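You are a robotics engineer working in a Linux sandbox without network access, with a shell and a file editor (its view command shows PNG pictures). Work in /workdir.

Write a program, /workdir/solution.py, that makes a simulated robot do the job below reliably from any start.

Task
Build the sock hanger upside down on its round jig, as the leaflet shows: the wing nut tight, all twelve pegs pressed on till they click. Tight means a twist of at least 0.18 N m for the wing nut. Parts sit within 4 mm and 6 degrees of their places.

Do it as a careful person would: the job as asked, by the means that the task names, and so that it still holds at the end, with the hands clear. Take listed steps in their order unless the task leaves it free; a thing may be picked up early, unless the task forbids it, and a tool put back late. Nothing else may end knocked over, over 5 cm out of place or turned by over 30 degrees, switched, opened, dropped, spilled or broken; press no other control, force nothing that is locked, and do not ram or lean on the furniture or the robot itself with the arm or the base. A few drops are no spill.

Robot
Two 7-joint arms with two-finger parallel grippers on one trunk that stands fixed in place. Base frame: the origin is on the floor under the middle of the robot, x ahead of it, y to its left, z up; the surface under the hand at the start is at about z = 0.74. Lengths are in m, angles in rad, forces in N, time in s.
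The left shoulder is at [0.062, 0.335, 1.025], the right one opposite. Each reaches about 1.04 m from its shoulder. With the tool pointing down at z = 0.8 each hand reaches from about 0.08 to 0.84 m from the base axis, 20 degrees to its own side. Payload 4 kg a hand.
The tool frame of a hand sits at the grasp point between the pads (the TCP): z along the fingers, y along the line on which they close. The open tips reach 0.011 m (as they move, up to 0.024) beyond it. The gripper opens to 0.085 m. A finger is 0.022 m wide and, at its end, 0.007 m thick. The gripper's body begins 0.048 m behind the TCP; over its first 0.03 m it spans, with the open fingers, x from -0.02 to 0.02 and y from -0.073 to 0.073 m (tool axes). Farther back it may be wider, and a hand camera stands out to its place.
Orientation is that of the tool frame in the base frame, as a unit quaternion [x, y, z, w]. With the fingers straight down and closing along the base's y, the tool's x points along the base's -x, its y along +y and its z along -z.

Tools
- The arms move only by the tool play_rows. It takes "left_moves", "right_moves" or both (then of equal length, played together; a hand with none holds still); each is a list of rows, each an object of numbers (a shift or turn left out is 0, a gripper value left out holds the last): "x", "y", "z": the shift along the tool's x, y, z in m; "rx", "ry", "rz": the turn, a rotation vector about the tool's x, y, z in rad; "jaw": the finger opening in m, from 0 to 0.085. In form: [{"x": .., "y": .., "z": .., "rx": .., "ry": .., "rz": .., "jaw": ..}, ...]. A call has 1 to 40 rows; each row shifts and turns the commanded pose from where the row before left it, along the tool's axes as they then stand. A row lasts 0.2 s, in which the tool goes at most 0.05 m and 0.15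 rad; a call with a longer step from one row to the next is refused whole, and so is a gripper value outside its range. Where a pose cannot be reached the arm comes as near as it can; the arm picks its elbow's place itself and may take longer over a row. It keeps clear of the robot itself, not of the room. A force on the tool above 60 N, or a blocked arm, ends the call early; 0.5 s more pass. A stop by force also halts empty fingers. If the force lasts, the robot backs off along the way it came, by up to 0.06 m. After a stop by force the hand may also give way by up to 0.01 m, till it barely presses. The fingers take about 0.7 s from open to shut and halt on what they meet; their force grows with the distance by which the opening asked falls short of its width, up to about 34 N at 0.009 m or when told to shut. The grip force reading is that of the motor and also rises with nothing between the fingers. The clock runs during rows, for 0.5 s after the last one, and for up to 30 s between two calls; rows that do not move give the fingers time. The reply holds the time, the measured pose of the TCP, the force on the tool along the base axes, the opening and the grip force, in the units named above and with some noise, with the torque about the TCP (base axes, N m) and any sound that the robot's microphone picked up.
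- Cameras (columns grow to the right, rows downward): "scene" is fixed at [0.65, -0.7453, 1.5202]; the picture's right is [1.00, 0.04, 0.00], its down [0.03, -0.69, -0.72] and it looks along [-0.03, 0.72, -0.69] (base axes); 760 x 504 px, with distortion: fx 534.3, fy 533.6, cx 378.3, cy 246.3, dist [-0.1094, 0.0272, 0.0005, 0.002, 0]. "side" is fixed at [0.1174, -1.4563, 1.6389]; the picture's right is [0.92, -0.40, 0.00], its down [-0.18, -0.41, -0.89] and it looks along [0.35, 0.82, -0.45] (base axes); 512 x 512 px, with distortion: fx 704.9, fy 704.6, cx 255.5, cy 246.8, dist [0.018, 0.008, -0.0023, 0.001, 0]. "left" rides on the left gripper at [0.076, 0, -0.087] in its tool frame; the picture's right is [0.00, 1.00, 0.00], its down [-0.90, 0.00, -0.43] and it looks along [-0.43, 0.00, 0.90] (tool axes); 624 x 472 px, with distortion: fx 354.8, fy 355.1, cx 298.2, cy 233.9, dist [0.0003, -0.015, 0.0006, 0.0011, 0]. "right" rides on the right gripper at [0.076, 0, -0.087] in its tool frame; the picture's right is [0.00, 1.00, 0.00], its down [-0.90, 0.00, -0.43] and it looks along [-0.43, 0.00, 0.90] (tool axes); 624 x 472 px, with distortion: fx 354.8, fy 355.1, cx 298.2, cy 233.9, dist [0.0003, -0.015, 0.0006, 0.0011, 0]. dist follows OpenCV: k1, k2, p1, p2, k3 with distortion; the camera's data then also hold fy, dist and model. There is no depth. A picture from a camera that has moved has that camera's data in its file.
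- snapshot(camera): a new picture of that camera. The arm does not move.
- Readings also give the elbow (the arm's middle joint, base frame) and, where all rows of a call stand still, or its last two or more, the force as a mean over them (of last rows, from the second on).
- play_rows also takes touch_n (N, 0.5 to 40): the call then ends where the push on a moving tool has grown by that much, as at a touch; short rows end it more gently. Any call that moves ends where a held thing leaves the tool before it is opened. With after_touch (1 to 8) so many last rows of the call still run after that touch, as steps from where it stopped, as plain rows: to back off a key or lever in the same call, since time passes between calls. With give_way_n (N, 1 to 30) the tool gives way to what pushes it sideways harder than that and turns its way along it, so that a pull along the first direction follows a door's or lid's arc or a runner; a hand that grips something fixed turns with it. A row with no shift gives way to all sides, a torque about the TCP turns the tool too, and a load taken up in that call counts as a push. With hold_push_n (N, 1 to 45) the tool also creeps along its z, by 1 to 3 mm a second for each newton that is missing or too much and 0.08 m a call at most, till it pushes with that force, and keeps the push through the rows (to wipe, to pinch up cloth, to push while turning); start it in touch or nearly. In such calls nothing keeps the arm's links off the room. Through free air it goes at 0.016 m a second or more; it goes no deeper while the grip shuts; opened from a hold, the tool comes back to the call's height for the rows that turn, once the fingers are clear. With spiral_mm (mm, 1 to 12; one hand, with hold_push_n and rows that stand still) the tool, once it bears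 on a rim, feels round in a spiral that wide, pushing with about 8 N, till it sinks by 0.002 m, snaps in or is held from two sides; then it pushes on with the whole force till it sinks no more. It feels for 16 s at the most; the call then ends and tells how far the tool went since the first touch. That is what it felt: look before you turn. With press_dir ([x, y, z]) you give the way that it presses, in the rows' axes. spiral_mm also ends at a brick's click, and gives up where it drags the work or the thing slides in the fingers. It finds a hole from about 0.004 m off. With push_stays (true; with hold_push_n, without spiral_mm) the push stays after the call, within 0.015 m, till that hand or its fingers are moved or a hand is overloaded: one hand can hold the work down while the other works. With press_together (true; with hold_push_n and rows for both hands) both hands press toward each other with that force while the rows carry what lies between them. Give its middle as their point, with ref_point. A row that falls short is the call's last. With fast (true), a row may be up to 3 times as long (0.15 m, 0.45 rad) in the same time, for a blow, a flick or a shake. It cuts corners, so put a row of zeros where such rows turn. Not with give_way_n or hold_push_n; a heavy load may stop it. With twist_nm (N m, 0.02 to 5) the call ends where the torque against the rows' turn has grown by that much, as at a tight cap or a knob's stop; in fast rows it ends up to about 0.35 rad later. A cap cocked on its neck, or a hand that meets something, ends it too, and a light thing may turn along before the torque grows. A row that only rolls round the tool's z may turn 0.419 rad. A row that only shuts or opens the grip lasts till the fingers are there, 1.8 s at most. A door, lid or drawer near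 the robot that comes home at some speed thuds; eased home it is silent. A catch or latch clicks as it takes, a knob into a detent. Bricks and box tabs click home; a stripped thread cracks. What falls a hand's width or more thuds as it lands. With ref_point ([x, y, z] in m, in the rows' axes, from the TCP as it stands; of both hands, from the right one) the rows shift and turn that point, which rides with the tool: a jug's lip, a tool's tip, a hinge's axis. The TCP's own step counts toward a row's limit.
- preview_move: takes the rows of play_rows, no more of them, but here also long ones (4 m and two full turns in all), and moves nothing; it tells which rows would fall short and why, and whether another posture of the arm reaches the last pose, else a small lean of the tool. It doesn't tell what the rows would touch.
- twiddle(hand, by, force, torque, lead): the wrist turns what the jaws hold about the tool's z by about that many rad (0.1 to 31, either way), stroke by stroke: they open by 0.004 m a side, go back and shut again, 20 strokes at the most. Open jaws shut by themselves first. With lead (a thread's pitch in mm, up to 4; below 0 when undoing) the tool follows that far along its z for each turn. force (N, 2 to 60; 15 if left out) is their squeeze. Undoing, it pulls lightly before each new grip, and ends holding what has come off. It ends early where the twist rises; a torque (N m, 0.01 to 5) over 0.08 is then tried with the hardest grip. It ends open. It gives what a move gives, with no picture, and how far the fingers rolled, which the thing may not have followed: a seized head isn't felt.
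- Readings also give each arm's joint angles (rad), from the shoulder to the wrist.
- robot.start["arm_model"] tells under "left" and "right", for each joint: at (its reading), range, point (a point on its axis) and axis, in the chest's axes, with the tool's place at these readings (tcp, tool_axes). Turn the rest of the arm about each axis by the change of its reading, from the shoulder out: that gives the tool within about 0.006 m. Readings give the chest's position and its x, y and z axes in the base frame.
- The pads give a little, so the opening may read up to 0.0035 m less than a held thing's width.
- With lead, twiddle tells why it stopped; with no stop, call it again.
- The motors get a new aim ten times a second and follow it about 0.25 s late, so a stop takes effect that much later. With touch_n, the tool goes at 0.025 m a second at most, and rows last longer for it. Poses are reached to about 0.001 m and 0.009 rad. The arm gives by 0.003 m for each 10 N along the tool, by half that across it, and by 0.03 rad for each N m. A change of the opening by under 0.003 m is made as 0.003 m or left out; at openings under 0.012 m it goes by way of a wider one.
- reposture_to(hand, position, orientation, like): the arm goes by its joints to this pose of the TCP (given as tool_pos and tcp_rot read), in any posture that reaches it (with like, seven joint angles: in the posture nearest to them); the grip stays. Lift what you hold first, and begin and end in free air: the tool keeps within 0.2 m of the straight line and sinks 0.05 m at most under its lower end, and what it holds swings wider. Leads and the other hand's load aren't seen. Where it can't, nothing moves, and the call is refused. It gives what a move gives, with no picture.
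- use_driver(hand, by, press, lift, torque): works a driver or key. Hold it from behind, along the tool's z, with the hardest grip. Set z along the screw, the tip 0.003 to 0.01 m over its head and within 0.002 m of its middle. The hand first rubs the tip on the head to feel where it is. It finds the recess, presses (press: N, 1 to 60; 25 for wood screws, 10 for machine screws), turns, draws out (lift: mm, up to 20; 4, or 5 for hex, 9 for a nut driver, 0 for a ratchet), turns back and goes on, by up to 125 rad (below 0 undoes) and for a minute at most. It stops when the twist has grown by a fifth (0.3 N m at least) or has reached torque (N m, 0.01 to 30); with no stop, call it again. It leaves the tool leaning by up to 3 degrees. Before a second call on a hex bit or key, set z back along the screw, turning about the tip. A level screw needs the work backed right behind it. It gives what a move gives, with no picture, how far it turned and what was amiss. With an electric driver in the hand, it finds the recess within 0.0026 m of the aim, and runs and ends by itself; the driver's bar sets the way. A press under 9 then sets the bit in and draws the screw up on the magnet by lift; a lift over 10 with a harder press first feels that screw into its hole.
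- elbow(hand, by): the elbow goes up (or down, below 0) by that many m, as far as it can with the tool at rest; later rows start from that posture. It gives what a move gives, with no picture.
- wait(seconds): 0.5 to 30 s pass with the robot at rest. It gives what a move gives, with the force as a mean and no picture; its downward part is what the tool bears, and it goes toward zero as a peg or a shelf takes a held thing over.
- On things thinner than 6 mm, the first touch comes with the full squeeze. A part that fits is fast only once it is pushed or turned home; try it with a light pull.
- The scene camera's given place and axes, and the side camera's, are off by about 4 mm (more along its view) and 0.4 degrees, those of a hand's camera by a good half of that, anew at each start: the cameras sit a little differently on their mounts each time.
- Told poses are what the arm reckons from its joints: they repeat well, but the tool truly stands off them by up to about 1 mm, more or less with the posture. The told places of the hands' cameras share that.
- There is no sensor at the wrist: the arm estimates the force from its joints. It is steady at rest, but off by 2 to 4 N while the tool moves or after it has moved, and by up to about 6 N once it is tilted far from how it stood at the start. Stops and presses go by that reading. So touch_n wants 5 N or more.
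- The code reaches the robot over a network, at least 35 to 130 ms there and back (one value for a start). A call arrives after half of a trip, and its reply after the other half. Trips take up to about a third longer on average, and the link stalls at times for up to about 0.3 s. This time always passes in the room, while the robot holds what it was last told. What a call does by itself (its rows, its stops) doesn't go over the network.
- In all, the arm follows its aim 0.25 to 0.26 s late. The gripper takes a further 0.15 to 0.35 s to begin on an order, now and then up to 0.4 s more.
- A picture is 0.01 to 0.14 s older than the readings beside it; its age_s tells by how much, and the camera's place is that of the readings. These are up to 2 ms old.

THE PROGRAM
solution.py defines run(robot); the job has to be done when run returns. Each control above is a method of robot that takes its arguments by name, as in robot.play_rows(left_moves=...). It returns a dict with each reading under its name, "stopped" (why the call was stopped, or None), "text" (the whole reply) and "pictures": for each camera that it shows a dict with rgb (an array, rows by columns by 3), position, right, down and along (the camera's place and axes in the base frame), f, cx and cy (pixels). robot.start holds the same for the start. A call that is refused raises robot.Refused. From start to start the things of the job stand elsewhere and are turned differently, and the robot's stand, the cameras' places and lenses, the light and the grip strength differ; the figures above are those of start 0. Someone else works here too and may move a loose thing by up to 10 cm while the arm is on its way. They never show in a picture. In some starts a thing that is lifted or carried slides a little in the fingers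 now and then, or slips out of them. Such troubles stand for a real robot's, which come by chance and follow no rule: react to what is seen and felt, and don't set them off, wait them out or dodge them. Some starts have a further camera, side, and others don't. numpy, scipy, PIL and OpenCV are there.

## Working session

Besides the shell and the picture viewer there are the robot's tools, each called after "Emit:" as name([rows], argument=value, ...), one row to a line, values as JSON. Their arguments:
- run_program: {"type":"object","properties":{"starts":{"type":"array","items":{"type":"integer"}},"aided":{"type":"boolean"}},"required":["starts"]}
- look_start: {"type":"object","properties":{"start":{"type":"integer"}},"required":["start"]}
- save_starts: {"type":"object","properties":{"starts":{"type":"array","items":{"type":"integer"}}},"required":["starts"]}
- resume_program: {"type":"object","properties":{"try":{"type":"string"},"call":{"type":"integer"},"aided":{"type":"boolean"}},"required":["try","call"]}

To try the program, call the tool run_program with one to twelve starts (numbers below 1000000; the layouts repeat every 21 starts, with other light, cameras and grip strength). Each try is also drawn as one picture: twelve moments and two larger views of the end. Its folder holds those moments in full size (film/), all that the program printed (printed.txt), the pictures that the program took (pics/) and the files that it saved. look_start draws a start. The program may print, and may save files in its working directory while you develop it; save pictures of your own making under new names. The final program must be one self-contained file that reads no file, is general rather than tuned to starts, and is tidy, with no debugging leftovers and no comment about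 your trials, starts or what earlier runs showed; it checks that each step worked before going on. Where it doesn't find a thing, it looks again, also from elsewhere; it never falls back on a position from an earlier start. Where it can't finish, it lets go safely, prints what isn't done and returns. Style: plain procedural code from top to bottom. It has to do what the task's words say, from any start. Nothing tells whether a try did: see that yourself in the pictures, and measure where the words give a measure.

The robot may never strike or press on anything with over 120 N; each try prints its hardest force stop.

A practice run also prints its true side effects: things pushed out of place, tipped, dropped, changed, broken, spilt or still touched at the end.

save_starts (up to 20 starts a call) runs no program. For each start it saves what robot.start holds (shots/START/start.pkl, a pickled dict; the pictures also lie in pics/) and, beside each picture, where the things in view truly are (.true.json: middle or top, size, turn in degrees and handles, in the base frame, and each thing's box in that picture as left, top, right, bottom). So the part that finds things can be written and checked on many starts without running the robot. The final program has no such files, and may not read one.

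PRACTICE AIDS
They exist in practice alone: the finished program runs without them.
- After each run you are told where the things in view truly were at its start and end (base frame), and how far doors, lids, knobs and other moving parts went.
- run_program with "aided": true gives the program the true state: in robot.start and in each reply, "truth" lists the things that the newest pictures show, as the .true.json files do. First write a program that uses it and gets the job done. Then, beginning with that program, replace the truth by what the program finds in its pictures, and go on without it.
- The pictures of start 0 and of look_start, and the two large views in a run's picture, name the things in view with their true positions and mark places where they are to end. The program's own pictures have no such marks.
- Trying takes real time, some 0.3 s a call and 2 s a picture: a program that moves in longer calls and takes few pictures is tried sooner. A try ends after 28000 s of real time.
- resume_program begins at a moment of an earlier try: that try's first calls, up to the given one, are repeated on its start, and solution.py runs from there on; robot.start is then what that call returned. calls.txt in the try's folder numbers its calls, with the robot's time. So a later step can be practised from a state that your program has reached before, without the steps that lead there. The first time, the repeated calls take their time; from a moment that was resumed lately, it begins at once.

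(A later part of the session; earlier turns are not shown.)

```bash
cd /workdir && cat src/e_find.py src/f_plan.py
```

```text
# ---------------------------------------------------------------- finding things

ON_FLOOR = (3, 3, 0.4, 0.15, 0.15, 5)
AT_BASE = (1.2, 1.2, 0.8, 0.02, 0.02, 0.7)
GOOD_FIT = 0.55


def find_hub(job, hand):
    """Finds the hub, and from it and the open pads how this hand's camera really sits."""
    floor = job["table"] + JIG_HEIGHT
    guesses = [job["hub"][:2, 3]] * 2 if "hub" in job else []
    for x, y in guesses + [(0.68, 0), (0.62, 0.15), (0.62, -0.15), (0.78, 0), (0.55, 0)]:
        places = [job["hub"]] if guesses else likely_places(
            look_from(job, hand, np.array([x, y, floor]), 0.3), HUB_DISC, np.eye(4), floor, [])
        guesses = guesses[1:]
        if not places:
            continue
        views = [look_from(job, hand, places[0][:3, 3], 0.17, swing * DEG) for swing in (-50, 50)]
        hub, share = max((locate(views[:1], HUB, places[0] @ spin(turn * DEG), (4, 4, 8, 0.2, 0.2, 6), widths=(20, 10, 5, 2))
                          for turn in range(0, 60, 12)), key=best_fit)

        def frames(x):
            return [frame(six[:3] * MM, six[3:] * DEG) for six in x.reshape(-1, 6)]

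        def poses_for(x):
            shift, mount, *slack = frames(x)
            return ([view["tool"] @ inv(error @ mount) @ inv(view["tool"]) @ hub @ shift for view, error in zip(views, slack)]
                    + [view["tool"] @ inv(mount) for view in views])

        sights = [(view, HUB, [(view["fingers"], view["tool"], False)]) for view in views] + [(view, PADS, []) for view in views]
        spread = np.r_[3, 3, 3, 0.1, 0.1, 3, 2.5, 2.5, 2.5, 0.3, 0.3, 0.3, [0.3, 0.3, 0.3, 0.1, 0.1, 0.05] * 2]
        x, shares = fit(sights, poses_for, spread, (28, 18, 10, 5, 3, 2, 2))
        if shares.min() > GOOD_FIT:
            shift, hand["mount error"], *_ = frames(x)
            job["hub"] = hub @ shift
            job["table"] = job["hub"][2, 3] - JIG_HEIGHT
            job["ceiling"] = job["hub"][2, 3] + BOLT_TOP + 0.008
            return
    raise Stuck("the hub was not found")


def built_bodies(job, besides=None):
    return [(thing["part"]["body"], job["hub"] @ thing["seat"]) for thing in job["built"] if thing is not besides]


def follow_hub(job, views, hidden_by=()):
    """Notes where the hub now stands; it has some play in the jig."""
    others = [*hidden_by] + [(body, pose, False) for body, pose in built_bodies(job)]
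    pose, share = max((locate(views, HUB, job["hub"], AT_BASE, others, widths=widths)
                       for widths in ((6, 3, 2, 2), (14, 8, 4, 2, 2))), key=best_fit)
    if share > 0.4:
        job["hub"] = pose


def note_things(job, part, found):
    """Adds finds to the loose things; of two that overlap, the one that fits its picture better stays."""
    for pose, share in sorted(found, key=best_fit, reverse=True):
        middle = apply(pose, part["middle"])
        in_zone = middle[0] > 0.42 and length(middle[:2]) < 1.0
        if share < (0.4 if part is PEG else 0.6) or not in_zone:
            continue
        if any(gap_between(part["body"], pose, body, place) < -2 * MM for body, place in built_bodies(job)):
            continue
        rivals = [thing for thing in job["loose"] if thing["part"] is part
                  and gap_between(part["body"], pose, part["body"], thing["pose"]) < -MM]
        if all(share > thing["share"] for thing in rivals):
            job["loose"] = [thing for thing in job["loose"] if not any(thing is rival for rival in rivals)]
            job["loose"].append({"part": part, "pose": pose, "share": share})


def survey(job, hand, parts, swing=0.0):
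    """Looks the hand's side of the table over afresh for these kinds of part."""
    job["loose"] = [thing for thing in job["loose"] if not any(thing["part"] is part for part in parts)]
    side = np.sign(hand["shoulder"][1])
    for ahead, aside in ((-0.08, 0.28), (0.13, 0.26)):
        target = job["hub"][:3, 3] + (ahead, side * aside, -JIG_HEIGHT)
        view = look_from(job, hand, target, 0.34, swing, -16 * DEG if ahead < 0 else -24 * DEG)
        for part in parts:
            floor = job["table"] + BOARD_HEIGHT * (part is PEG)
            note_things(job, part, search(view, part, np.eye(4), floor, [(JIG, job["hub"])]))
    if not job["board"]:
        job["board"] = [(BOARD_PATCH, thing["pose"]) for thing in job["loose"] if thing["part"] is PEG]


def look_again(job, hand, thing):
    """Refines a loose thing's pose from where the hand stands. False, and it is forgotten, if it is not there."""
    others = [(JIG, job["hub"], False)]
    others += [(other["part"]["body"], other["pose"], other["part"] is thing["part"])
               for other in job["loose"] if other is not thing]
    thing["pose"], thing["share"] = locate([look(job, hand)], thing["part"], thing["pose"], ON_FLOOR, others)
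    if thing["share"] < 0.45:
        forget(job, thing)
    return thing["share"] >= 0.45


def forget(job, thing):
    job["loose"] = [other for other in job["loose"] if other is not thing]


# ---------------------------------------------------------------- choosing grasps

STANDOFF = 0.05


def grasp_at(point, lowest, width, opening, yaw, pitch):
    """A way to hold a part: the pads meet it at this point and end at the height lowest (mm, in the part's frame)."""
    aside = 3.5 * np.clip(pitch / 15, -1, 1) * (point[2] - lowest < 8)
    depth = (point[2] - lowest - (8.5 - abs(aside)) * abs(np.sin(pitch * DEG))) / np.cos(pitch * DEG)
    contact = np.array([aside * MM, 0, tip_length(width) - depth * MM])
    return {"grasp": hand_pose(np.array(point) * MM, yaw * DEG, pitch * DEG) @ frame(-contact),
            "contact": contact, "width": width, "opening": opening}


def fitting_grasps(part):
    """The grasps by which a part can be put in its place, the best first."""
    if part is ARM:
        return [grasp_at((48, 0, 6), 2, 0.0128, opening, 0, pitch) for opening in (0.032, 0.022) for pitch in (-5, 5, 15, 20)]
    if part is COVER:
        return [grasp_at((0, 0, 5), 1.5, 0.053, 0.072, yaw, pitch) for pitch in (-10, -20, -28) for yaw in range(0, 360, 15)]
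    if part is NUT:
        return [grasp_at((0, 0, 10), 1.5, 0.0175, 0.036, yaw, 0) for yaw in (0, 180)]
    return [grasp_at((0, 0, 56), 43, 0.0114, 0.028, yaw, pitch) for pitch in (-15, -25, -32, -38) for yaw in (0, 180)]


def shifting_grasps(part):
    """Further grasps, which only serve to move a part to where it is easier to take."""
    if part is ARM:
        return ([grasp_at((84, 0, 6), 2, 0.0128, 0.028, yaw, pitch) for pitch in (-5, -20) for yaw in (0, 180)]
                + [grasp_at((STUDS[0] / MM, 0, 17), 11.7, 0.0056, 0.022, yaw, pitch)
                   for pitch in (-15, -22, -30, -36) for yaw in range(0, 360, 15)])
    if part is NUT:
        return ([grasp_at((0, 0, 10), 1.5, 0.0175, 0.036, yaw + skew, pitch)
                 for skew in (0, 22.5, -22.5) for pitch in (-15, -25, -35, -45) for yaw in (0, 180)]
                + [grasp_at((0, 0, 16), 4, 0.0436, 0.062, yaw, pitch) for pitch in (-15, -25, -35, -45) for yaw in (90, 270)])
    return []


def is_clear(job, body, poses, besides, margin):
    """Whether the body keeps this far from all that is known, except one loose thing, in each of the poses."""
    things = [(JIG, job["hub"]), (HUB["body"], job["hub"])] + built_bodies(job) + job["board"]
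    things += [(thing["part"]["body"], thing["pose"]) for thing in job["loose"] if thing is not besides]
    return all(gap_between(body, pose, other, place, margin) >= margin for pose in poses for other, place in things)


def reaches(job, hand, tool, load, limit):
    return max(stretch(hand, tool), stretch(hand, raised(tool, carry_lift(job, tool, load)))) < limit


def way_in_is_clear(job, thing, tool, opening, margin):
    ready = tool @ frame((0, 0, -STANDOFF))
    above = raised(ready, carry_lift(job, ready, None))
    return (is_clear(job, hand_shape(opening), [tool], thing, margin)
            and is_clear(job, hand_shape(opening), blend(tool, ready, step=0.015) + blend(ready, above, step=0.02), thing, margin))


def way_out(job, hand, thing, pose, hold, limit, margin=3 * MM):
    """The poses by which the hand lifts a thing that lies at this pose, or None if it cannot take it so."""
    part, tool = thing["part"], pose @ hold["grasp"]
    if not (reaches(job, hand, tool, dict(hold, part=part), limit) and way_in_is_clear(job, thing, tool, hold["opening"], margin)):
        return None
    outward = unit((tool[:3, 3] - job["hub"][:3, 3]) * (1, 1, 0))
    for slide in (0, 0.02, 0.04, 0.07):
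        low = [raised(tool, 3 * MM), frame(slide * outward) @ raised(tool, 3 * MM)]
        high = raised(low[1], carry_lift(job, low[1], dict(hold, part=part)))
        path = blend(*low, step=0.01) + blend(low[1], high, step=0.01)
        if (is_clear(job, part["body"], [step @ inv(hold["grasp"]) for step in path[2:]], thing, 2 * MM if slide else 3 * MM)
                and is_clear(job, hand_shape(hold["width"]), path[::2], thing, 2 * MM)):
            return low + [within_reach(hand, high)]
    return None


def seats_in_reach(job, hand, load, seats, limit):
    return [seat for seat in seats if reaches(job, hand, job["hub"] @ seat @ load["grasp"], load, limit)]


def plan_fitting(job, hand, thing, pose, seats, margin=3 * MM):
    """A grasp by which the thing, lying at this pose, can go straight to one of the seats."""
    part = thing["part"]
    limit = FULL_REACH if part is NUT else EASY_REACH
    for hold in fitting_grasps(part):
        if seats_in_reach(job, hand, dict(hold, part=part), seats, limit) and way_out(job, hand, thing, pose, hold, EASY_REACH, margin):
            return hold
    return None


def handy_place(job, hand):
    return np.array([job["hub"][0, 3] + 0.04, hand["shoulder"][1], job["table"]])


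def free_spots(job, hand, thing, seats, near):
    """Roomy poses on the table beside the jig, nearest first, from which the thing could go to one of the seats."""
    part, side = thing["part"], np.sign(hand["shoulder"][1])
    middles = [job["hub"][:3, 3] + (x, side * y, -JIG_HEIGHT)
               for x in np.arange(-0.1, 0.15, 0.02) for y in np.arange(0.17, 0.53, 0.025) if np.hypot(x, y) > 0.21]
    for middle in sorted(middles, key=lambda point: length((point - near)[:2])):
        for turn in (0,) if part is COVER else (0, 30, -30, 60, -60, 90, -90, 135, -135, 180):
            spot = frame(middle) @ spin(azimuth(thing["pose"][:3, 0]) + turn * DEG) @ frame(-np.array(part["middle"]) * (1, 1, 0))
            if is_clear(job, part["body"], [spot], thing, 0.015) and plan_fitting(job, hand, thing, spot, seats, 0.01):
                yield spot


def plan_shift(job, hand, thing, seats):
    """A grasp and a free spot by which a thing that is awkwardly placed can be moved."""
    holds = [hold for hold in fitting_grasps(thing["part"]) + shifting_grasps(thing["part"])
             if way_out(job, hand, thing, thing["pose"], hold, EASY_REACH)]
    for spot in free_spots(job, hand, thing, seats, handy_place(job, hand)) if holds else ():
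        for hold in holds:
            if way_out(job, hand, thing, spot, hold, EASY_REACH, 0.01):
                return hold, spot
    return None, None


def plan_drag(job, hand, thing):
    """A pose in which the shut fingertips press on a low thing close to the jig, and the shift that draws it out."""
    body, middle = thing["part"]["body"], apply(thing["pose"], thing["part"]["middle"])
    outward = azimuth(middle - job["hub"][:3, 3])
    above = middle + 0.014 * level_way(outward) * (thing["part"] is COVER) + 0.1 * UP
    point = above - UP * first_hit(body, apply(inv(thing["pose"]), above), apply(inv(thing["pose"]), [above - UP]))[0]
    pulls = sorted((0.06 * level_way(outward + turn * DEG) for turn in range(-60, 61, 20)),
                   key=lambda pull: length(middle + pull - handy_place(job, hand)))
    pulls = [pull for pull in pulls if is_clear(job, body, [frame(pull * k) @ thing["pose"] for k in (0.5, 1)], thing, 2 * MM)]
    for lean, way, yaw in itertools.product((10, 20, 28, 36, 45, 55), range(0, 360, 20), range(0, 360, 30)):
        tool = join(np.r_[0, 0, 0, lean * DEG * level_way(way * DEG)[:2], yaw * DEG])
        tips = apply(tool, [(x, y, tip_length(0)) for x in (-0.011, 0.011) for y in (-0.007, 0.007)])
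        tool[:3, 3] = point - tips[tips[:, 2] < tips[:, 2].min() + MM].mean(0)
        if pulls and reaches(job, hand, tool, None, EASY_REACH) and way_in_is_clear(job, thing, tool, 0.0, 4 * MM):
            for pull in pulls:
                path = [frame(pull * k) @ tool for k in (1, 0.7, 0.35)]
                if (reaches(job, hand, path[0], None, EASY_REACH) and is_clear(job, hand_shape(0.0), path, thing, 3 * MM)
                        and way_in_is_clear(job, thing, path[0], 0.0, 3 * MM)):
                    return tool, pull
    return None, None
```

```bash
cd /workdir && cat src/g_handle.py src/h_job.py
```

```text
# ---------------------------------------------------------------- taking and carrying parts

FIRMLY_HELD = (0.8, 0.4, 0.4, 0.5, 0.4, 0.5)
SLID = (4, 0.3, 4, 0.4, 8, 0.6)
TOUCH = 14


def still_holds(job, hand):
    """Whether the load is still between the fingers; if not, the hand opens and counts as empty."""
    if hand["load"] and abs(hand["opening"] - hand["load"]["width"]) > 3 * MM:
        let_go(job, hand)
    return bool(hand["load"])


def let_go(job, hand):
    set_jaw(job, hand, hand["load"]["opening"])
    hand["load"] = None
    move(job, hand, within_reach(hand, hand["pose"] @ frame((0, 0, -0.03))))


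def close_on(job, hand, thing, hold):
    """Looks at the thing from close by, goes down round it and grips it. Gives the way out, or None if it failed."""
    travel(job, hand, thing["pose"] @ hold["grasp"] @ frame((0, 0, -STANDOFF)), jaw=hold["opening"])
    path = look_again(job, hand, thing) and way_out(job, hand, thing, thing["pose"], hold, FULL_REACH, 2 * MM)
    if not path:
        return None
    forget(job, thing)
    tool = thing["pose"] @ hold["grasp"]
    hand["load"] = dict(hold, part=thing["part"])
    move(job, hand, tool @ frame((0, 0, -0.035)))
    move(job, hand, tool @ frame((0, 0, -0.004)), touch_n=TOUCH)
    if length(hand["pose"][:3, 3] - tool[:3, 3]) > 7 * MM:
        let_go(job, hand)
        return None
    move(job, hand, tool)
    slack = (inv(tool) @ hand["pose"])[:3, 3] * (1, 0, 1)
    hand["load"]["grasp"] = hold["grasp"] @ frame(slack)
    set_jaw(job, hand, 0.0)
    return path if still_holds(job, hand) else None


def shift(job, hand, thing, hold, spot):
    """Moves a thing to a free spot, just above the table where nothing is in the way."""
    path = close_on(job, hand, thing, hold)
    if not path:
        return
    goal = raised(spot @ hold["grasp"], 3 * MM)
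    low = blend(path[1], goal, step=0.01)
    if (is_clear(job, thing["part"]["body"], [pose @ inv(hold["grasp"]) for pose in low], thing, 3 * MM)
            and is_clear(job, hand_shape(hold["width"]), low, thing, 3 * MM)):
        move(job, hand, *path[:2], goal, step=0.02)
    else:
        move(job, hand, *path)
        if still_holds(job, hand):
            travel(job, hand, raised(goal, 0.015))
    if still_holds(job, hand):
        move(job, hand, spot @ hold["grasp"], touch_n=TOUCH)
    if still_holds(job, hand):
        let_go(job, hand)
        job["loose"].append(dict(thing, pose=spot))


def drag(job, hand, thing, tool, pull):
    """Presses the shut fingertips on a thing and draws it over the table."""
    expected = thing["pose"]
    travel(job, hand, tool @ frame((0, 0, -STANDOFF)), jaw=0.0)
    if not look_again(job, hand, thing) or length((thing["pose"] - expected)[:2, 3]) > 5 * MM:
        return
    move(job, hand, raised(tool, 6 * MM), touch_n=TOUCH)
    move(job, hand, raised(tool, -5 * MM), step=0.002, touch_n=6)
    move(job, hand, frame(pull) @ hand["pose"], step=0.008)
    move(job, hand, hand["pose"] @ frame((0, 0, -STANDOFF)))
    forget(job, thing)


def fetch(job, hand, part, choices):
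    """Picks up a part of this kind. Each choice lists the like poses of one seat; gives the choice it is held for."""
    surveys = 0
    for _ in range(14):
        things = sorted((thing for thing in job["loose"] if thing["part"] is part),
                        key=lambda thing: length(apply(thing["pose"], part["middle"]) - hand["shoulder"]))
        plans = ((thing, seats, plan_fitting(job, hand, thing, thing["pose"], seats)) for thing in things for seats in choices)
        thing, seats, hold = next((plan for plan in plans if plan[2]), (None, None, None))
        if hold:
            path = close_on(job, hand, thing, hold)
            if path:
                move(job, hand, *path, step=0.025)
                if still_holds(job, hand):
                    return seats
            continue
        plans = ((thing, *plan_shift(job, hand, thing, choices[0])) for thing in things)
        thing, hold, spot = next((plan for plan in plans if plan[1]), (None, None, None))
        if hold:
            shift(job, hand, thing, hold, spot)
            continue
        plans = ((thing, *plan_drag(job, hand, thing)) for thing in things if part is not PEG)
        thing, tool, pull = next((plan for plan in plans if plan[1] is not None), (None, None, None))
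        if thing:
            drag(job, hand, thing, tool, pull)
        elif surveys < 6:
            survey(job, hand, [part], (0, 60 * DEG, -60 * DEG)[surveys % 3])
            surveys += 1
        else:
            break
    raise Stuck(f"no further {part['name']} was found where it can be picked up")


def sight(job, hand, base):
    """Measures, in one picture, how the load lies in the fingers and where its base (the hub or an arm) stands."""
    view, load = look(job, hand), hand["load"]
    held, pivot = view["tool"] @ inv(load["grasp"]), view["tool"] @ frame(load["contact"])
    slid, slid_share = locate([view], load["part"], held, SLID, pivot=pivot, widths=(30, 16, 8, 4, 2, 2))
    held, share = locate([view], load["part"], held, FIRMLY_HELD, pivot=pivot, widths=(6, 3, 2, 2))
    if slid_share > share + (0.05 if length((slid - held)[:2, 3]) > MM else 0.15):
        held, share = slid, slid_share
    if share > 0.3:
        load["grasp"] = inv(held) @ view["tool"]
    others = [(load["part"]["body"], held, False)] + [(body, pose, False) for body, pose in built_bodies(job, base)]
    pose, base_share = locate([view], base["part"], job["hub"] @ base["seat"], AT_BASE, others, widths=(6, 3, 2, 2))
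    if base_share > 0.4:
        job["hub"] = pose @ inv(base["seat"])
    return share > 0.3


def line_up(job, hand, seat, base, height):
    """Brings the load to this height straight over its seat. False if it was lost on the way."""
    def goal():
        return raised(job["hub"] @ seat, height) @ hand["load"]["grasp"]

    travel(job, hand, raised(goal(), max(0.01, carry_lift(job, goal(), hand["load"]))))
    for _ in range(2):
        if not still_holds(job, hand):
            return False
        sight(job, hand, base)
        move(job, hand, raised(goal(), hand["pose"][2, 3] - goal()[2, 3]), goal(), step=0.015)
    return still_holds(job, hand)


# ---------------------------------------------------------------- the steps of the leaflet

NUT_SEAT = ARM_HEIGHT + COVER_HEIGHT
THREAD = 7.5 * MM
WING_CLEARANCE = 0.056
TWIST = 0.35
ON_BOLT = (1.5, 1.5, 1.5, 0.3, 0.3, 10)
THE_HUB = {"part": HUB, "seat": np.eye(4)}


def off_seat(job, hand, seat):
    """How the load stands off its seat: the shift of its origin in the base frame, and the angle."""
    held, wanted = hand["pose"] @ inv(hand["load"]["grasp"]), job["hub"] @ seat
    return held[:3, 3] - wanted[:3, 3], length(rotvec_of(inv(wanted) @ held))


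def clicked(job):
    return "snap" in job["heard"] or "click" in job["heard"]


def lower_into(job, hand, seat, height):
    """Lowers the load over a pin or the bolt till it rests in its seat, and lets go there."""
    for _ in range(4):
        if not line_up(job, hand, seat, THE_HUB, height):
            return False
        move(job, hand, raised(job["hub"] @ seat, -MM) @ hand["load"]["grasp"], touch_n=TOUCH)
        if not still_holds(job, hand):
            return False
        sight(job, hand, THE_HUB)
        shift, angle = off_seat(job, hand, seat)
        if shift[2] < 4 * MM and length(shift[:2]) < 2.5 * MM and angle < 6 * DEG:
            part = hand["load"]["part"]
            let_go(job, hand)
            others = [(body, pose, False) for body, pose in built_bodies(job)]
            view = look(job, hand)
            follow_hub(job, [view], [(part["body"], job["hub"] @ seat, False)])
            locate([view], part, job["hub"] @ seat, (1, 1, 1, 0.5, 0.5, 3), others)
            return True
    raise Stuck(f"the {hand['load']['part']['name']} does not go into its seat")


def fit_arms(job, hand):
    survey(job, hand, [ARM])
    choices = [[spin(k * 60 * DEG) @ frame((PIN_RADIUS, 0, 0))] for k in range(6)]
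    choices.sort(key=lambda seats: -length(apply(job["hub"] @ seats[0], ARM["middle"]) - hand["shoulder"]))
    for _ in range(12):
        seats = fetch(job, hand, ARM, choices)
        if lower_into(job, hand, seats[0], ARM_HEIGHT + 4 * MM):
            job["built"].append({"part": ARM, "seat": seats[0]})
            choices = [other for other in choices if other is not seats]
        if not choices:
            return
    raise Stuck("the arms kept getting lost")


def fit_cover(job, hand):
    seats = [frame(ARM_HEIGHT * UP) @ spin(k * 30 * DEG) for k in range(12)]
    fetch(job, hand, COVER, [seats])
    seat = min(seats, key=lambda seat: stretch(hand, job["hub"] @ seat @ hand["load"]["grasp"]))
    if lower_into(job, hand, seat, BOLT_TOP - ARM_HEIGHT + 4 * MM):
        job["built"].append({"part": COVER, "seat": seat})


def tighten(job, hand, idle):
    """Turns on in small steps till the twist, read at rest, stays well above the one asked for."""
    twists = [idle]
    while min(twists[-2:]) < idle + TWIST and len(twists) < 12:
        twists.append(play(job, hand, [{"rz": 0.1}] + [{"x": 0.0}] * 4)[hand["name"] + "_moment"][2])
    return min(twists[-2:]) >= idle + TWIST


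def screw_down(job, hand, nut, hold):
    """Turns the nut half a turn at a time till it is tight. False if it is not on the bolt.

    Each stroke turns about a point halfway back to where the hub stood, so that the hub does not wander in the jig.
    """
    home = job["hub"][:3, 3].copy()
    start_yaw = bearing(hand, hand_pose(home, 0)) + 1.5 * np.pi
    idle_twists, tight = [], False
    for _ in range(30):
        set_jaw(job, hand, WING_CLEARANCE)
        view = look(job, hand)
        nut, share = max((locate([view], NUT, nut @ spin(turn * DEG), ON_BOLT) for turn in (0, -25, 25)), key=best_fit)
        height = nut[2, 3] - home[2] - NUT_SEAT
        if share < 0.4 or length(nut[:2, 3] - home[:2]) > 7 * MM:
            return False
        job["hub"] = frame((nut[:3, 3] - job["hub"][:3, 3]) * (1, 1, 0)) @ job["hub"]
        if tight and height > 2 * MM:
            raise Stuck("the wing nut jams above the cover")
        if tight:
            return True
        yaw = nearest_turn(azimuth(nut[:3, 0]), start_yaw, np.pi)
        roll(job, hand, wound_yaw(hand) - yaw)
        move(job, hand, hand_pose((job["hub"][:3, 3] + home) / 2 + (NUT_SEAT + height + hold["grasp"][2, 3]) * UP, yaw))
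        set_jaw(job, hand, 0.0)
        push = {"hold_push_n": 5} if height > THREAD - 1.5 * MM else {}
        reply = roll(job, hand, yaw - start_yaw + np.pi, twist_nm=0.35, **push)
        if reply["stopped"]:
            tight = tighten(job, hand, np.median(idle_twists or [0.1]))
        else:
            idle_twists.append(reply[hand["name"] + "_moment"][2])
        nut = frame(nut[:3, 3], (0, 0, wound_yaw(hand)))
    raise Stuck("the wing nut does not run down its thread")


def fit_nut(job, hand):
    seats = [frame((NUT_SEAT + THREAD) * UP) @ spin(k * 15 * DEG) for k in range(24)]
    for _ in range(5):
        fetch(job, hand, NUT, [seats])
        hold = hand["load"]
        wanted = level_way(bearing(hand, hand_pose(job["hub"][:3, 3], 0)) + 1.5 * np.pi)
        seat = max(seats, key=lambda seat: -(job["hub"] @ seat @ hold["grasp"])[:3, 0] @ wanted)
        if lower_into(job, hand, seat, BOLT_TOP - seat[2, 3] + 4 * MM) and screw_down(job, hand, job["hub"] @ seat, hold):
            job["built"].append({"part": NUT, "seat": frame(NUT_SEAT * UP)})
            return
    raise Stuck("the wing nut kept getting lost")


def measure_arms(job, hand):
    """Notes how each clamped arm really lies on the hub."""
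    views = [look_from(job, hand, job["hub"][:3, 3], 0.26, swing * DEG) for swing in (-60, 60)]
    follow_hub(job, views)
    for arm in job["built"][:6]:
        others = [(body, pose, False) for body, pose in built_bodies(job, arm)]
        place = job["hub"] @ arm["seat"]
        pose, share = max((locate(views, ARM, place @ spin(turn * DEG), (0.6, 0.6, 0.5, 0.2, 0.3, 2), others, place)
                           for turn in (0, -2.5, 2.5)), key=best_fit)
        arm["seat"] = inv(job["hub"]) @ pose


def press_on(job, hand, seat, arm):
    """Presses the held peg straight down on its stud till it clicks, and lets go. False if it was lost."""
    for _ in range(4):
        if not line_up(job, hand, seat, arm, STUD_TOP - ARM_HEIGHT + 4 * MM):
            return False
        aim, idle, job["heard"] = hand["pose"], hand["force"][2], ""
        for depth in [0.014] + [0.005] * 14:
            goal = raised(aim, -depth)
            stopped = play(job, hand, rows_through(aim, [goal], 0.004) + [{"x": 0.0}] * 2)["stopped"]
            aim = hand["pose"] if stopped else goal
            on_rim = off_seat(job, hand, seat)[0][2] > 6.5 * MM
            if stopped or clicked(job) or hand["force"][2] - idle > (20 if on_rim else 48):
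                break
        play(job, hand, rows_through(aim, [hand["pose"]], 0.01) + [{"x": 0.0}] * 2)
        if clicked(job):
            let_go(job, hand)
            return True
    raise Stuck("a peg does not click on its stud")


def fit_pegs(job, hand, stud):
    job["ceiling"] = job["hub"][2, 3] + ARM_HEIGHT + PEG_HEIGHT + 0.008
    choices = [[arm["seat"] @ frame((stud, 0, ARM_HEIGHT)) @ spin(turn) for turn in (0, np.pi)] for arm in job["built"][:6]]
    choices.sort(key=lambda seats: -length((job["hub"] @ seats[0])[:3, 3] - hand["shoulder"]))
    for _ in range(12):
        seats = fetch(job, hand, PEG, choices)
        seat = min(seats, key=lambda seat: stretch(hand, job["hub"] @ seat @ hand["load"]["grasp"]))
        arm = max(job["built"][:6], key=lambda arm: arm["seat"][:3, 0] @ seat[:3, 3])
        if press_on(job, hand, seat, arm):
            job["built"].append({"part": PEG, "seat": seat})
            choices = [other for other in choices if other is not seats]
        if not choices:
            return
    raise Stuck("the pegs kept getting lost")


def new_job(robot):
    job = {"robot": robot, "table": 0.74, "ceiling": 0.9, "loose": [], "built": [], "board": [], "heard": ""}
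    for name in ("left", "right"):
        model = robot.start["arm_model"][name]
        job[name] = {"name": name, "load": None, "mount error": np.eye(4),
                     "shoulder": np.array(robot.start["chest position"]) + np.array(model["point"][0]) * (1, 1, 0),
                     "roll sense": -np.sign(np.dot(model["axis"][6], model["tool_axes"][2]))}
    take_readings(job, robot.start)
    return job


def run(robot):
    job = new_job(robot)
    left, right = job["left"], job["right"]
    park(job, left)
    find_hub(job, right)
    park(job, right)
    find_hub(job, left)
    fit_arms(job, left)
    park(job, left)
    survey(job, right, [PEG, COVER, NUT])
    fit_cover(job, right)
    fit_nut(job, right)
    measure_arms(job, right)
    for stud in STUDS:
        fit_pegs(job, right, stud)
    park(job, right)
```

```bash
cd /workdir && cat src/z_debug.py build.py lg.py ps.py off.py ov.py; ls runs | tail -30; ls; cat tmp/t2.py
```

```text
# ================================================================ debug only
import pickle, sys, io, time as _time, traceback, base64
np.set_printoptions(precision=1, suppress=True, linewidth=200)
_T0 = _time.time(); _LOG = open('log.txt', 'w'); _T = {'views': [], 'fits': [], 'calls': 0, 'depth': 0}
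def log(*a): print('%4d' % _T['calls'], *a, file=_LOG, flush=True)
def p6(T): return np.r_[T[:3, 3] / MM, Rotation.from_matrix(T[:3, :3]).as_euler('ZYX') / DEG]
def t6(T): return p6(T @ DOWNWARD) * [1, 1, 1, 1, -1, 1]
_CONST = {k: v for k, v in list(globals().items()) if isinstance(v, dict) and k.isupper() and not k.startswith('_')}
_CONST.update({k + '.body': v['body'] for k, v in list(_CONST.items()) if 'body' in v})
class _P(pickle.Pickler):
    def persistent_id(self, o):
        if isinstance(o, _Proxy): return 'robot'
        if isinstance(o, dict):
            for k, v in _CONST.items():
                if v is o: return k
def _load(f, robot=None):
    class U(pickle.Unpickler):
        def persistent_load(self, k): return robot if k == 'robot' else _CONST[k]
    return U(f).load()
class _Proxy:
    def __init__(s, r): s._r = r; s.start = r.start; s.Refused = r.Refused
    def __getattr__(s, n):
        f = getattr(s._r, n)
        def g(**k):
            _T['calls'] += 1; r = f(**k); _T['last'] = r
            if n not in ('snapshot', 'preview_move'):
                hs = [h for h in ('left', 'right') if h + '_moves' in k or k.get('hand') == h] or ['right']; h = hs[0]
                known = ('time', 'chest', 'left_', 'right_', 'stopped')
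                extra = [l for l in r['text'].split('\n') if not l.startswith(known) and 'joints allow' not in l]
                T = frame(r[h + '_tool_pos'], Rotation.from_quat(r[h + '_tcp_rot']).as_rotvec())
                log('   ', n[:4], h[0], len(k.get(h + '_moves', [])), t6(T), 'F', r[h + '_force'], 'Mz', r[h + '_moment'][2], 'w %.1f' % (r[h + '_opening'] / MM), 'j7', r[h + '_joint angles'][6],
                    't', r['time'], 'W%d' % (_time.time() - _T0), {a: b for a, b in k.items() if 'moves' not in a} or '', r['stopped'] or '', extra or '')
            return r
        return g
_make_view = make_view
def make_view(picture, hand):
    v = _make_view(picture, hand); v['id'] = len(_T['views'])
    _T['views'].append((dict(picture), hand['mount error'], hand['opening'], _T['calls'])); return v
_locate = locate
def locate(views, part, pose, spread, others=(), pivot=None, **k):
    out, share = _locate(views, part, pose, spread, others, pivot, **k)
    if not _T['depth']:
        _T['fits'].append(dict(views=[v['id'] for v in views], part=part, pose=pose, spread=spread, others=others, pivot=pivot, k=k, out=out, share=share))
        ref = pivot if pivot is not None else frame(pose[:3, 3])
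        log('  fit#%d v%d' % (len(_T['fits']) - 1, views[0]['id']), part['name'], 'held' if pivot is not None else '', p6(out), 'd', p6(inv(ref) @ out @ inv(pose) @ ref), 'share %.2f' % share)
    return out, share
def _wrap(name, quiet=False, after=None):
    if name not in globals(): return
    f = globals()[name]
    def g(*a, **k):
        if not quiet: log('>', name, *[x.get('name') or x.get('part', {}).get('name', '') for x in a if isinstance(x, dict) and 'robot' not in x])
        _T['depth'] += quiet
        try: r = f(*a, **k)
        finally: _T['depth'] -= quiet
        if after: after(r, *a)
        return r
    globals()[name] = g
def _save(job, tag):
    _P(open('job_%04d_%s.pkl' % (_T['calls'], tag), 'wb')).dump(job)
def _loose(job): return [(t['part']['name'][0], *np.round(p6(t['pose'])[[0, 1, 3]]).astype(int).tolist(), round(float(t['share']), 2)) for t in job['loose']]
_wrap('search', True)
_wrap('find_hub', True, lambda r, job, hand: (log('hub', p6(job['hub']), 'mount', p6(hand['mount error'])), _save(job, 'hub')))
_wrap('survey', False, lambda r, job, *a: log('loose', _loose(job)))
_wrap('fetch', False, lambda r, job, *a: _save(job, 'fetch'))
for _n in ('close_on', 'shift', 'line_up', 'let_go', 'drag', 'press_on', 'stand_up'): _wrap(_n)
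for _n in ('fit_arms', 'fit_cover', 'fit_nut', 'measure_arms', 'fit_pegs'): _wrap(_n, False, lambda r, job, *a, n=_n: _save(job, n))
_run = run
def _finish():
    _P(open('trace.pkl', 'wb')).dump({'views': _T['views'], 'fits': _T['fits']})
def _resume(robot, blob, calls):
    job = _load(io.BytesIO(base64.b64decode(blob)), robot); _T['calls'] = calls
    job.setdefault('heard', '')
    if 'left_tool_pos' in robot.start: take_readings(job, robot.start)
    return job
def run(robot):
    try: (_body if '_body' in globals() else _run)(_Proxy(robot))
    except Exception: log(traceback.format_exc()); print(traceback.format_exc().splitlines()[-1][:100])
    finally: _finish()
"""build.py [final] | [job.pkl body.py]"""
import sys,glob,base64,re
src=''.join(open(f).read() for f in sorted(glob.glob('/workdir/src/[a-y]_*.py')))
a=sys.argv[1:]
if a!=['final']:
    src+=open('/workdir/src/z_debug.py').read()
    if a:
        f=glob.glob(a[0])[0]; n=int(re.search(r'job_(\d+)',f).group(1)); print('resume at call',n)
        body=''.join('    '+l for l in open(a[1]))
        src+=f"\ndef _body(robot):\n    job=_resume(robot,{base64.b64encode(open(f,'rb').read())!r},{n}); left,right=job['left'],job['right']\n{body}\n"
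open('/workdir/solution.py','w').write(src)
compile(src,'solution.py','exec')
# lg.py run from to [-f]: compact log
import sys,glob,re
f=glob.glob(f'/workdir/runs/{sys.argv[1]}/log.txt')[0]; a,b=int(sys.argv[2]),int(sys.argv[3])
for l in open(f):
    m=re.match(r'\s*(\d+) ',l)
    if not m or not a<=int(m.group(1))<=b: continue
    if '-f' in sys.argv and 'fit#' in l: continue
    l=re.sub(r' j7 \S+ t \S+ W\d+','',l); l=re.sub(r"[\[\]{}',]",'',l); l=re.sub(r' +',' ',l).strip()
    l=l.replace('play ','').replace('touch_n: ','T').replace('share ','s').replace('wing nut','nut').replace('-0. ','0 ').replace('. ',' ')
    if ' fit#' in l and '-d' not in sys.argv: l=re.sub(r' d .* s',' s',l)
    if '-m' not in sys.argv: l=re.sub(r' Mz \S+','',l)
    print(l[:230])
# press statistics: per descent: TCP z minus z at pick (+board) -> peg bottom above true arm top
import sys,glob,re,numpy as np
for f in sorted(sum((glob.glob(f'/workdir/runs/{a}*/log.txt') for a in sys.argv[1:]),[])):
    L=open(f).read().split('\n'); print(f.split('/')[-2]); zp=None; state=''; on=False; seq=[]; info=''
    def flush():
        global seq
        if seq: print('  ',info,' '.join(seq[:9])); seq=[]
    for l in L:
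        m=re.match(r'\s*(\d+) +play \w (\d+) \[(.*?)\] F \[(.*?)\].* w (\S+)',l)
        if '> close_on' in l or '> let_go' in l or '> line_up' in l: flush(); on='line_up' in l and 'arm' in l; state=l
        a=re.search(r'fit#(\d+) v\d+ arm  \[(.*?)\].*share (\S+)',l)
        if a and on: az=a.group(2).split(); fi=a.group(1)
        if not m: continue
        p=np.array(m.group(3).split(),float); F=np.array(m.group(4).split(','),float)
        if 'close_on' in state and 'peg' in state and m.group(2)=='1': zp=p[2]
        if on and zp:
            if m.group(2)=='6' and not seq and p[2]<zp+100: info='c%s f%s yaw%4.0f p%3.0f az%s |'%(m.group(1),fi,p[3],p[4],az[2]); p0=last; F0=lastF; seq=['']
            if seq and 'S' not in seq[-1]: seq.append('%.1f/%.0f%s'%(p[2]-zp+750.5-833.5,F[2]-F0[2],'S(%.1f)'%np.hypot(*(p-p0)[:2]) if 'snap' in l else ''))
        last=p; lastF=F
    flush()
import sys,glob,pickle,time,json
import numpy as np
np.set_printoptions(precision=2,suppress=True,linewidth=170)
for f in sorted(glob.glob('/workdir/src/[a-y]_*.py')): exec(compile(open(f).read(),f,'exec'))
from tools_view import shots,sheet,load
def overlay(view,items,s=2,pad=20,size=None,whole=False):
    L=[visible_edges(view,p,pose,[(view['fingers'],view['tool'],False)]*(p is not PADS)+list(o))['where'] for p,pose,o in items]
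    raw=view['raw']; P=np.concatenate(L+[np.zeros((0,2))])
    if whole or not len(P): x0,y0,x1,y1=0,0,raw.shape[1],raw.shape[0]
    else: x0,y0=np.maximum(P.min(0)-pad,0).astype(int); x1,y1=np.minimum(P.max(0)+pad,raw.shape[1::-1]).astype(int)
    if size: s=size/max(x1-x0,y1-y0)
    im=cv2.resize(raw[y0:y1,x0:x1],None,fx=s,fy=s,interpolation=cv2.INTER_CUBIC)
    for pts,col in zip(L,[(0,255,0),(255,0,255),(0,255,255),(255,255,0)]*20):
        for p in pts: cv2.circle(im,tuple(np.round(((p-[x0,y0]+0.5)*s-0.5)*16).astype(int)),13,col,-1,cv2.LINE_AA,4)
    return im
def mkv(c,err=np.eye(4)):
    v=make_view(c,{'mount error':err,'opening':c['w']}); v['raw']=c['rgb']; return v
def p6(T): return np.r_[T[:3,3]/MM,Rotation.from_matrix(T[:3,:3]).as_euler('ZYX')/DEG]
_CONST={k:v for k,v in list(globals().items()) if isinstance(v,dict) and k.isupper()}
_CONST.update({k+'.body':v['body'] for k,v in list(_CONST.items()) if 'body' in v})
def unp(f):
    class U(pickle.Unpickler):
        def persistent_load(self,k): return None if k=='robot' else _CONST.get(k)
    return U(open(f,'rb')).load()
def trace(run): return unp(glob.glob(f'/workdir/runs/{run}*/trace.pkl')[0])
def tview(T,i):
    c,err,w,_=T['views'][i]; v=make_view(c,{'mount error':err,'opening':w}); v['raw']=c['rgb']; return v
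# ov.py run size id... ; id = fit numbers joined by + ; vN = whole view
exec(open('/workdir/off.py').read())
T=trace(sys.argv[1]); size=int(sys.argv[2]); ims=[]
for a in sys.argv[3:]:
    if a[0]=='v': ims.append(overlay(tview(T,int(a[1:])),[],size=size,whole=True)); continue
    F=[T['fits'][int(i)] for i in a.split('+')]
    ims.append(overlay(tview(T,F[0]['views'][0]),[(f['part'],f['out'],f['others']) for f in F],size=size))
sheet(ims,min(len(ims),max(1,1900//size)),'/workdir/tmp/a.png')
004_start0
005_start0
006_start10
006_start13
006_start14
006_start16
006_start17
006_start3
007_start0
008_start0
009_start0
010_start0
011_start0
012_start0
013_start0
014_start0
015_start0
016_start0
017_start0
018_start0
019_start0
019_start1
020_start10
020_start19
020_start2
020_start3
020_start4
020_start5
020_start6
020_start7
build.py
dev.py
eng.py
fit_hub.py
fit_parts.py
fit_tip.py
kin.py
lg.py
lib0.py
lib1.py
off.py
ov.py
pics
ps.py
runs
shots
solution.py
src
start0
tmp
tools_view.py
exec(open('/workdir/off.py').read())
cal=pickle.load(open('/workdir/tmp/cal6.pkl','rb'))
ims=[]
for s in (10,13,17,16,3,14):
    C=shots(f'006_start{s}')
    for k in (0,1,5,6):
        err,H=cal[s,k//5*5]; v=mkv(C[k],err); it=[]; t=time.time(); txt=''
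        for part,floor in ([(ARM,.74)] if k>4 else [(PEG,.7505),(COVER,.74),(NUT,.74)]):
            txt+=' | '+part['name']+' '
            for pose,q in search(v,part,np.eye(4),floor,[(JIG,H)]):
                m=frame(part['middle'])
                if q>0.3: txt+='%s%.2f '%(np.round(p6(pose@m)[[0,1,3]]).astype(int) if part is not PEG else '(%d)'%(p6(pose)[3]%180), q)
                if q>0.55: it.append((part,pose,[(JIG,H,False)]))
        print(s,k,txt,round(time.time()-t,1))
        if s in(13,17,14): ims.append(overlay(v,it,s=0.8,whole=True))
sheet(ims,4,'/workdir/tmp/b.png')
```

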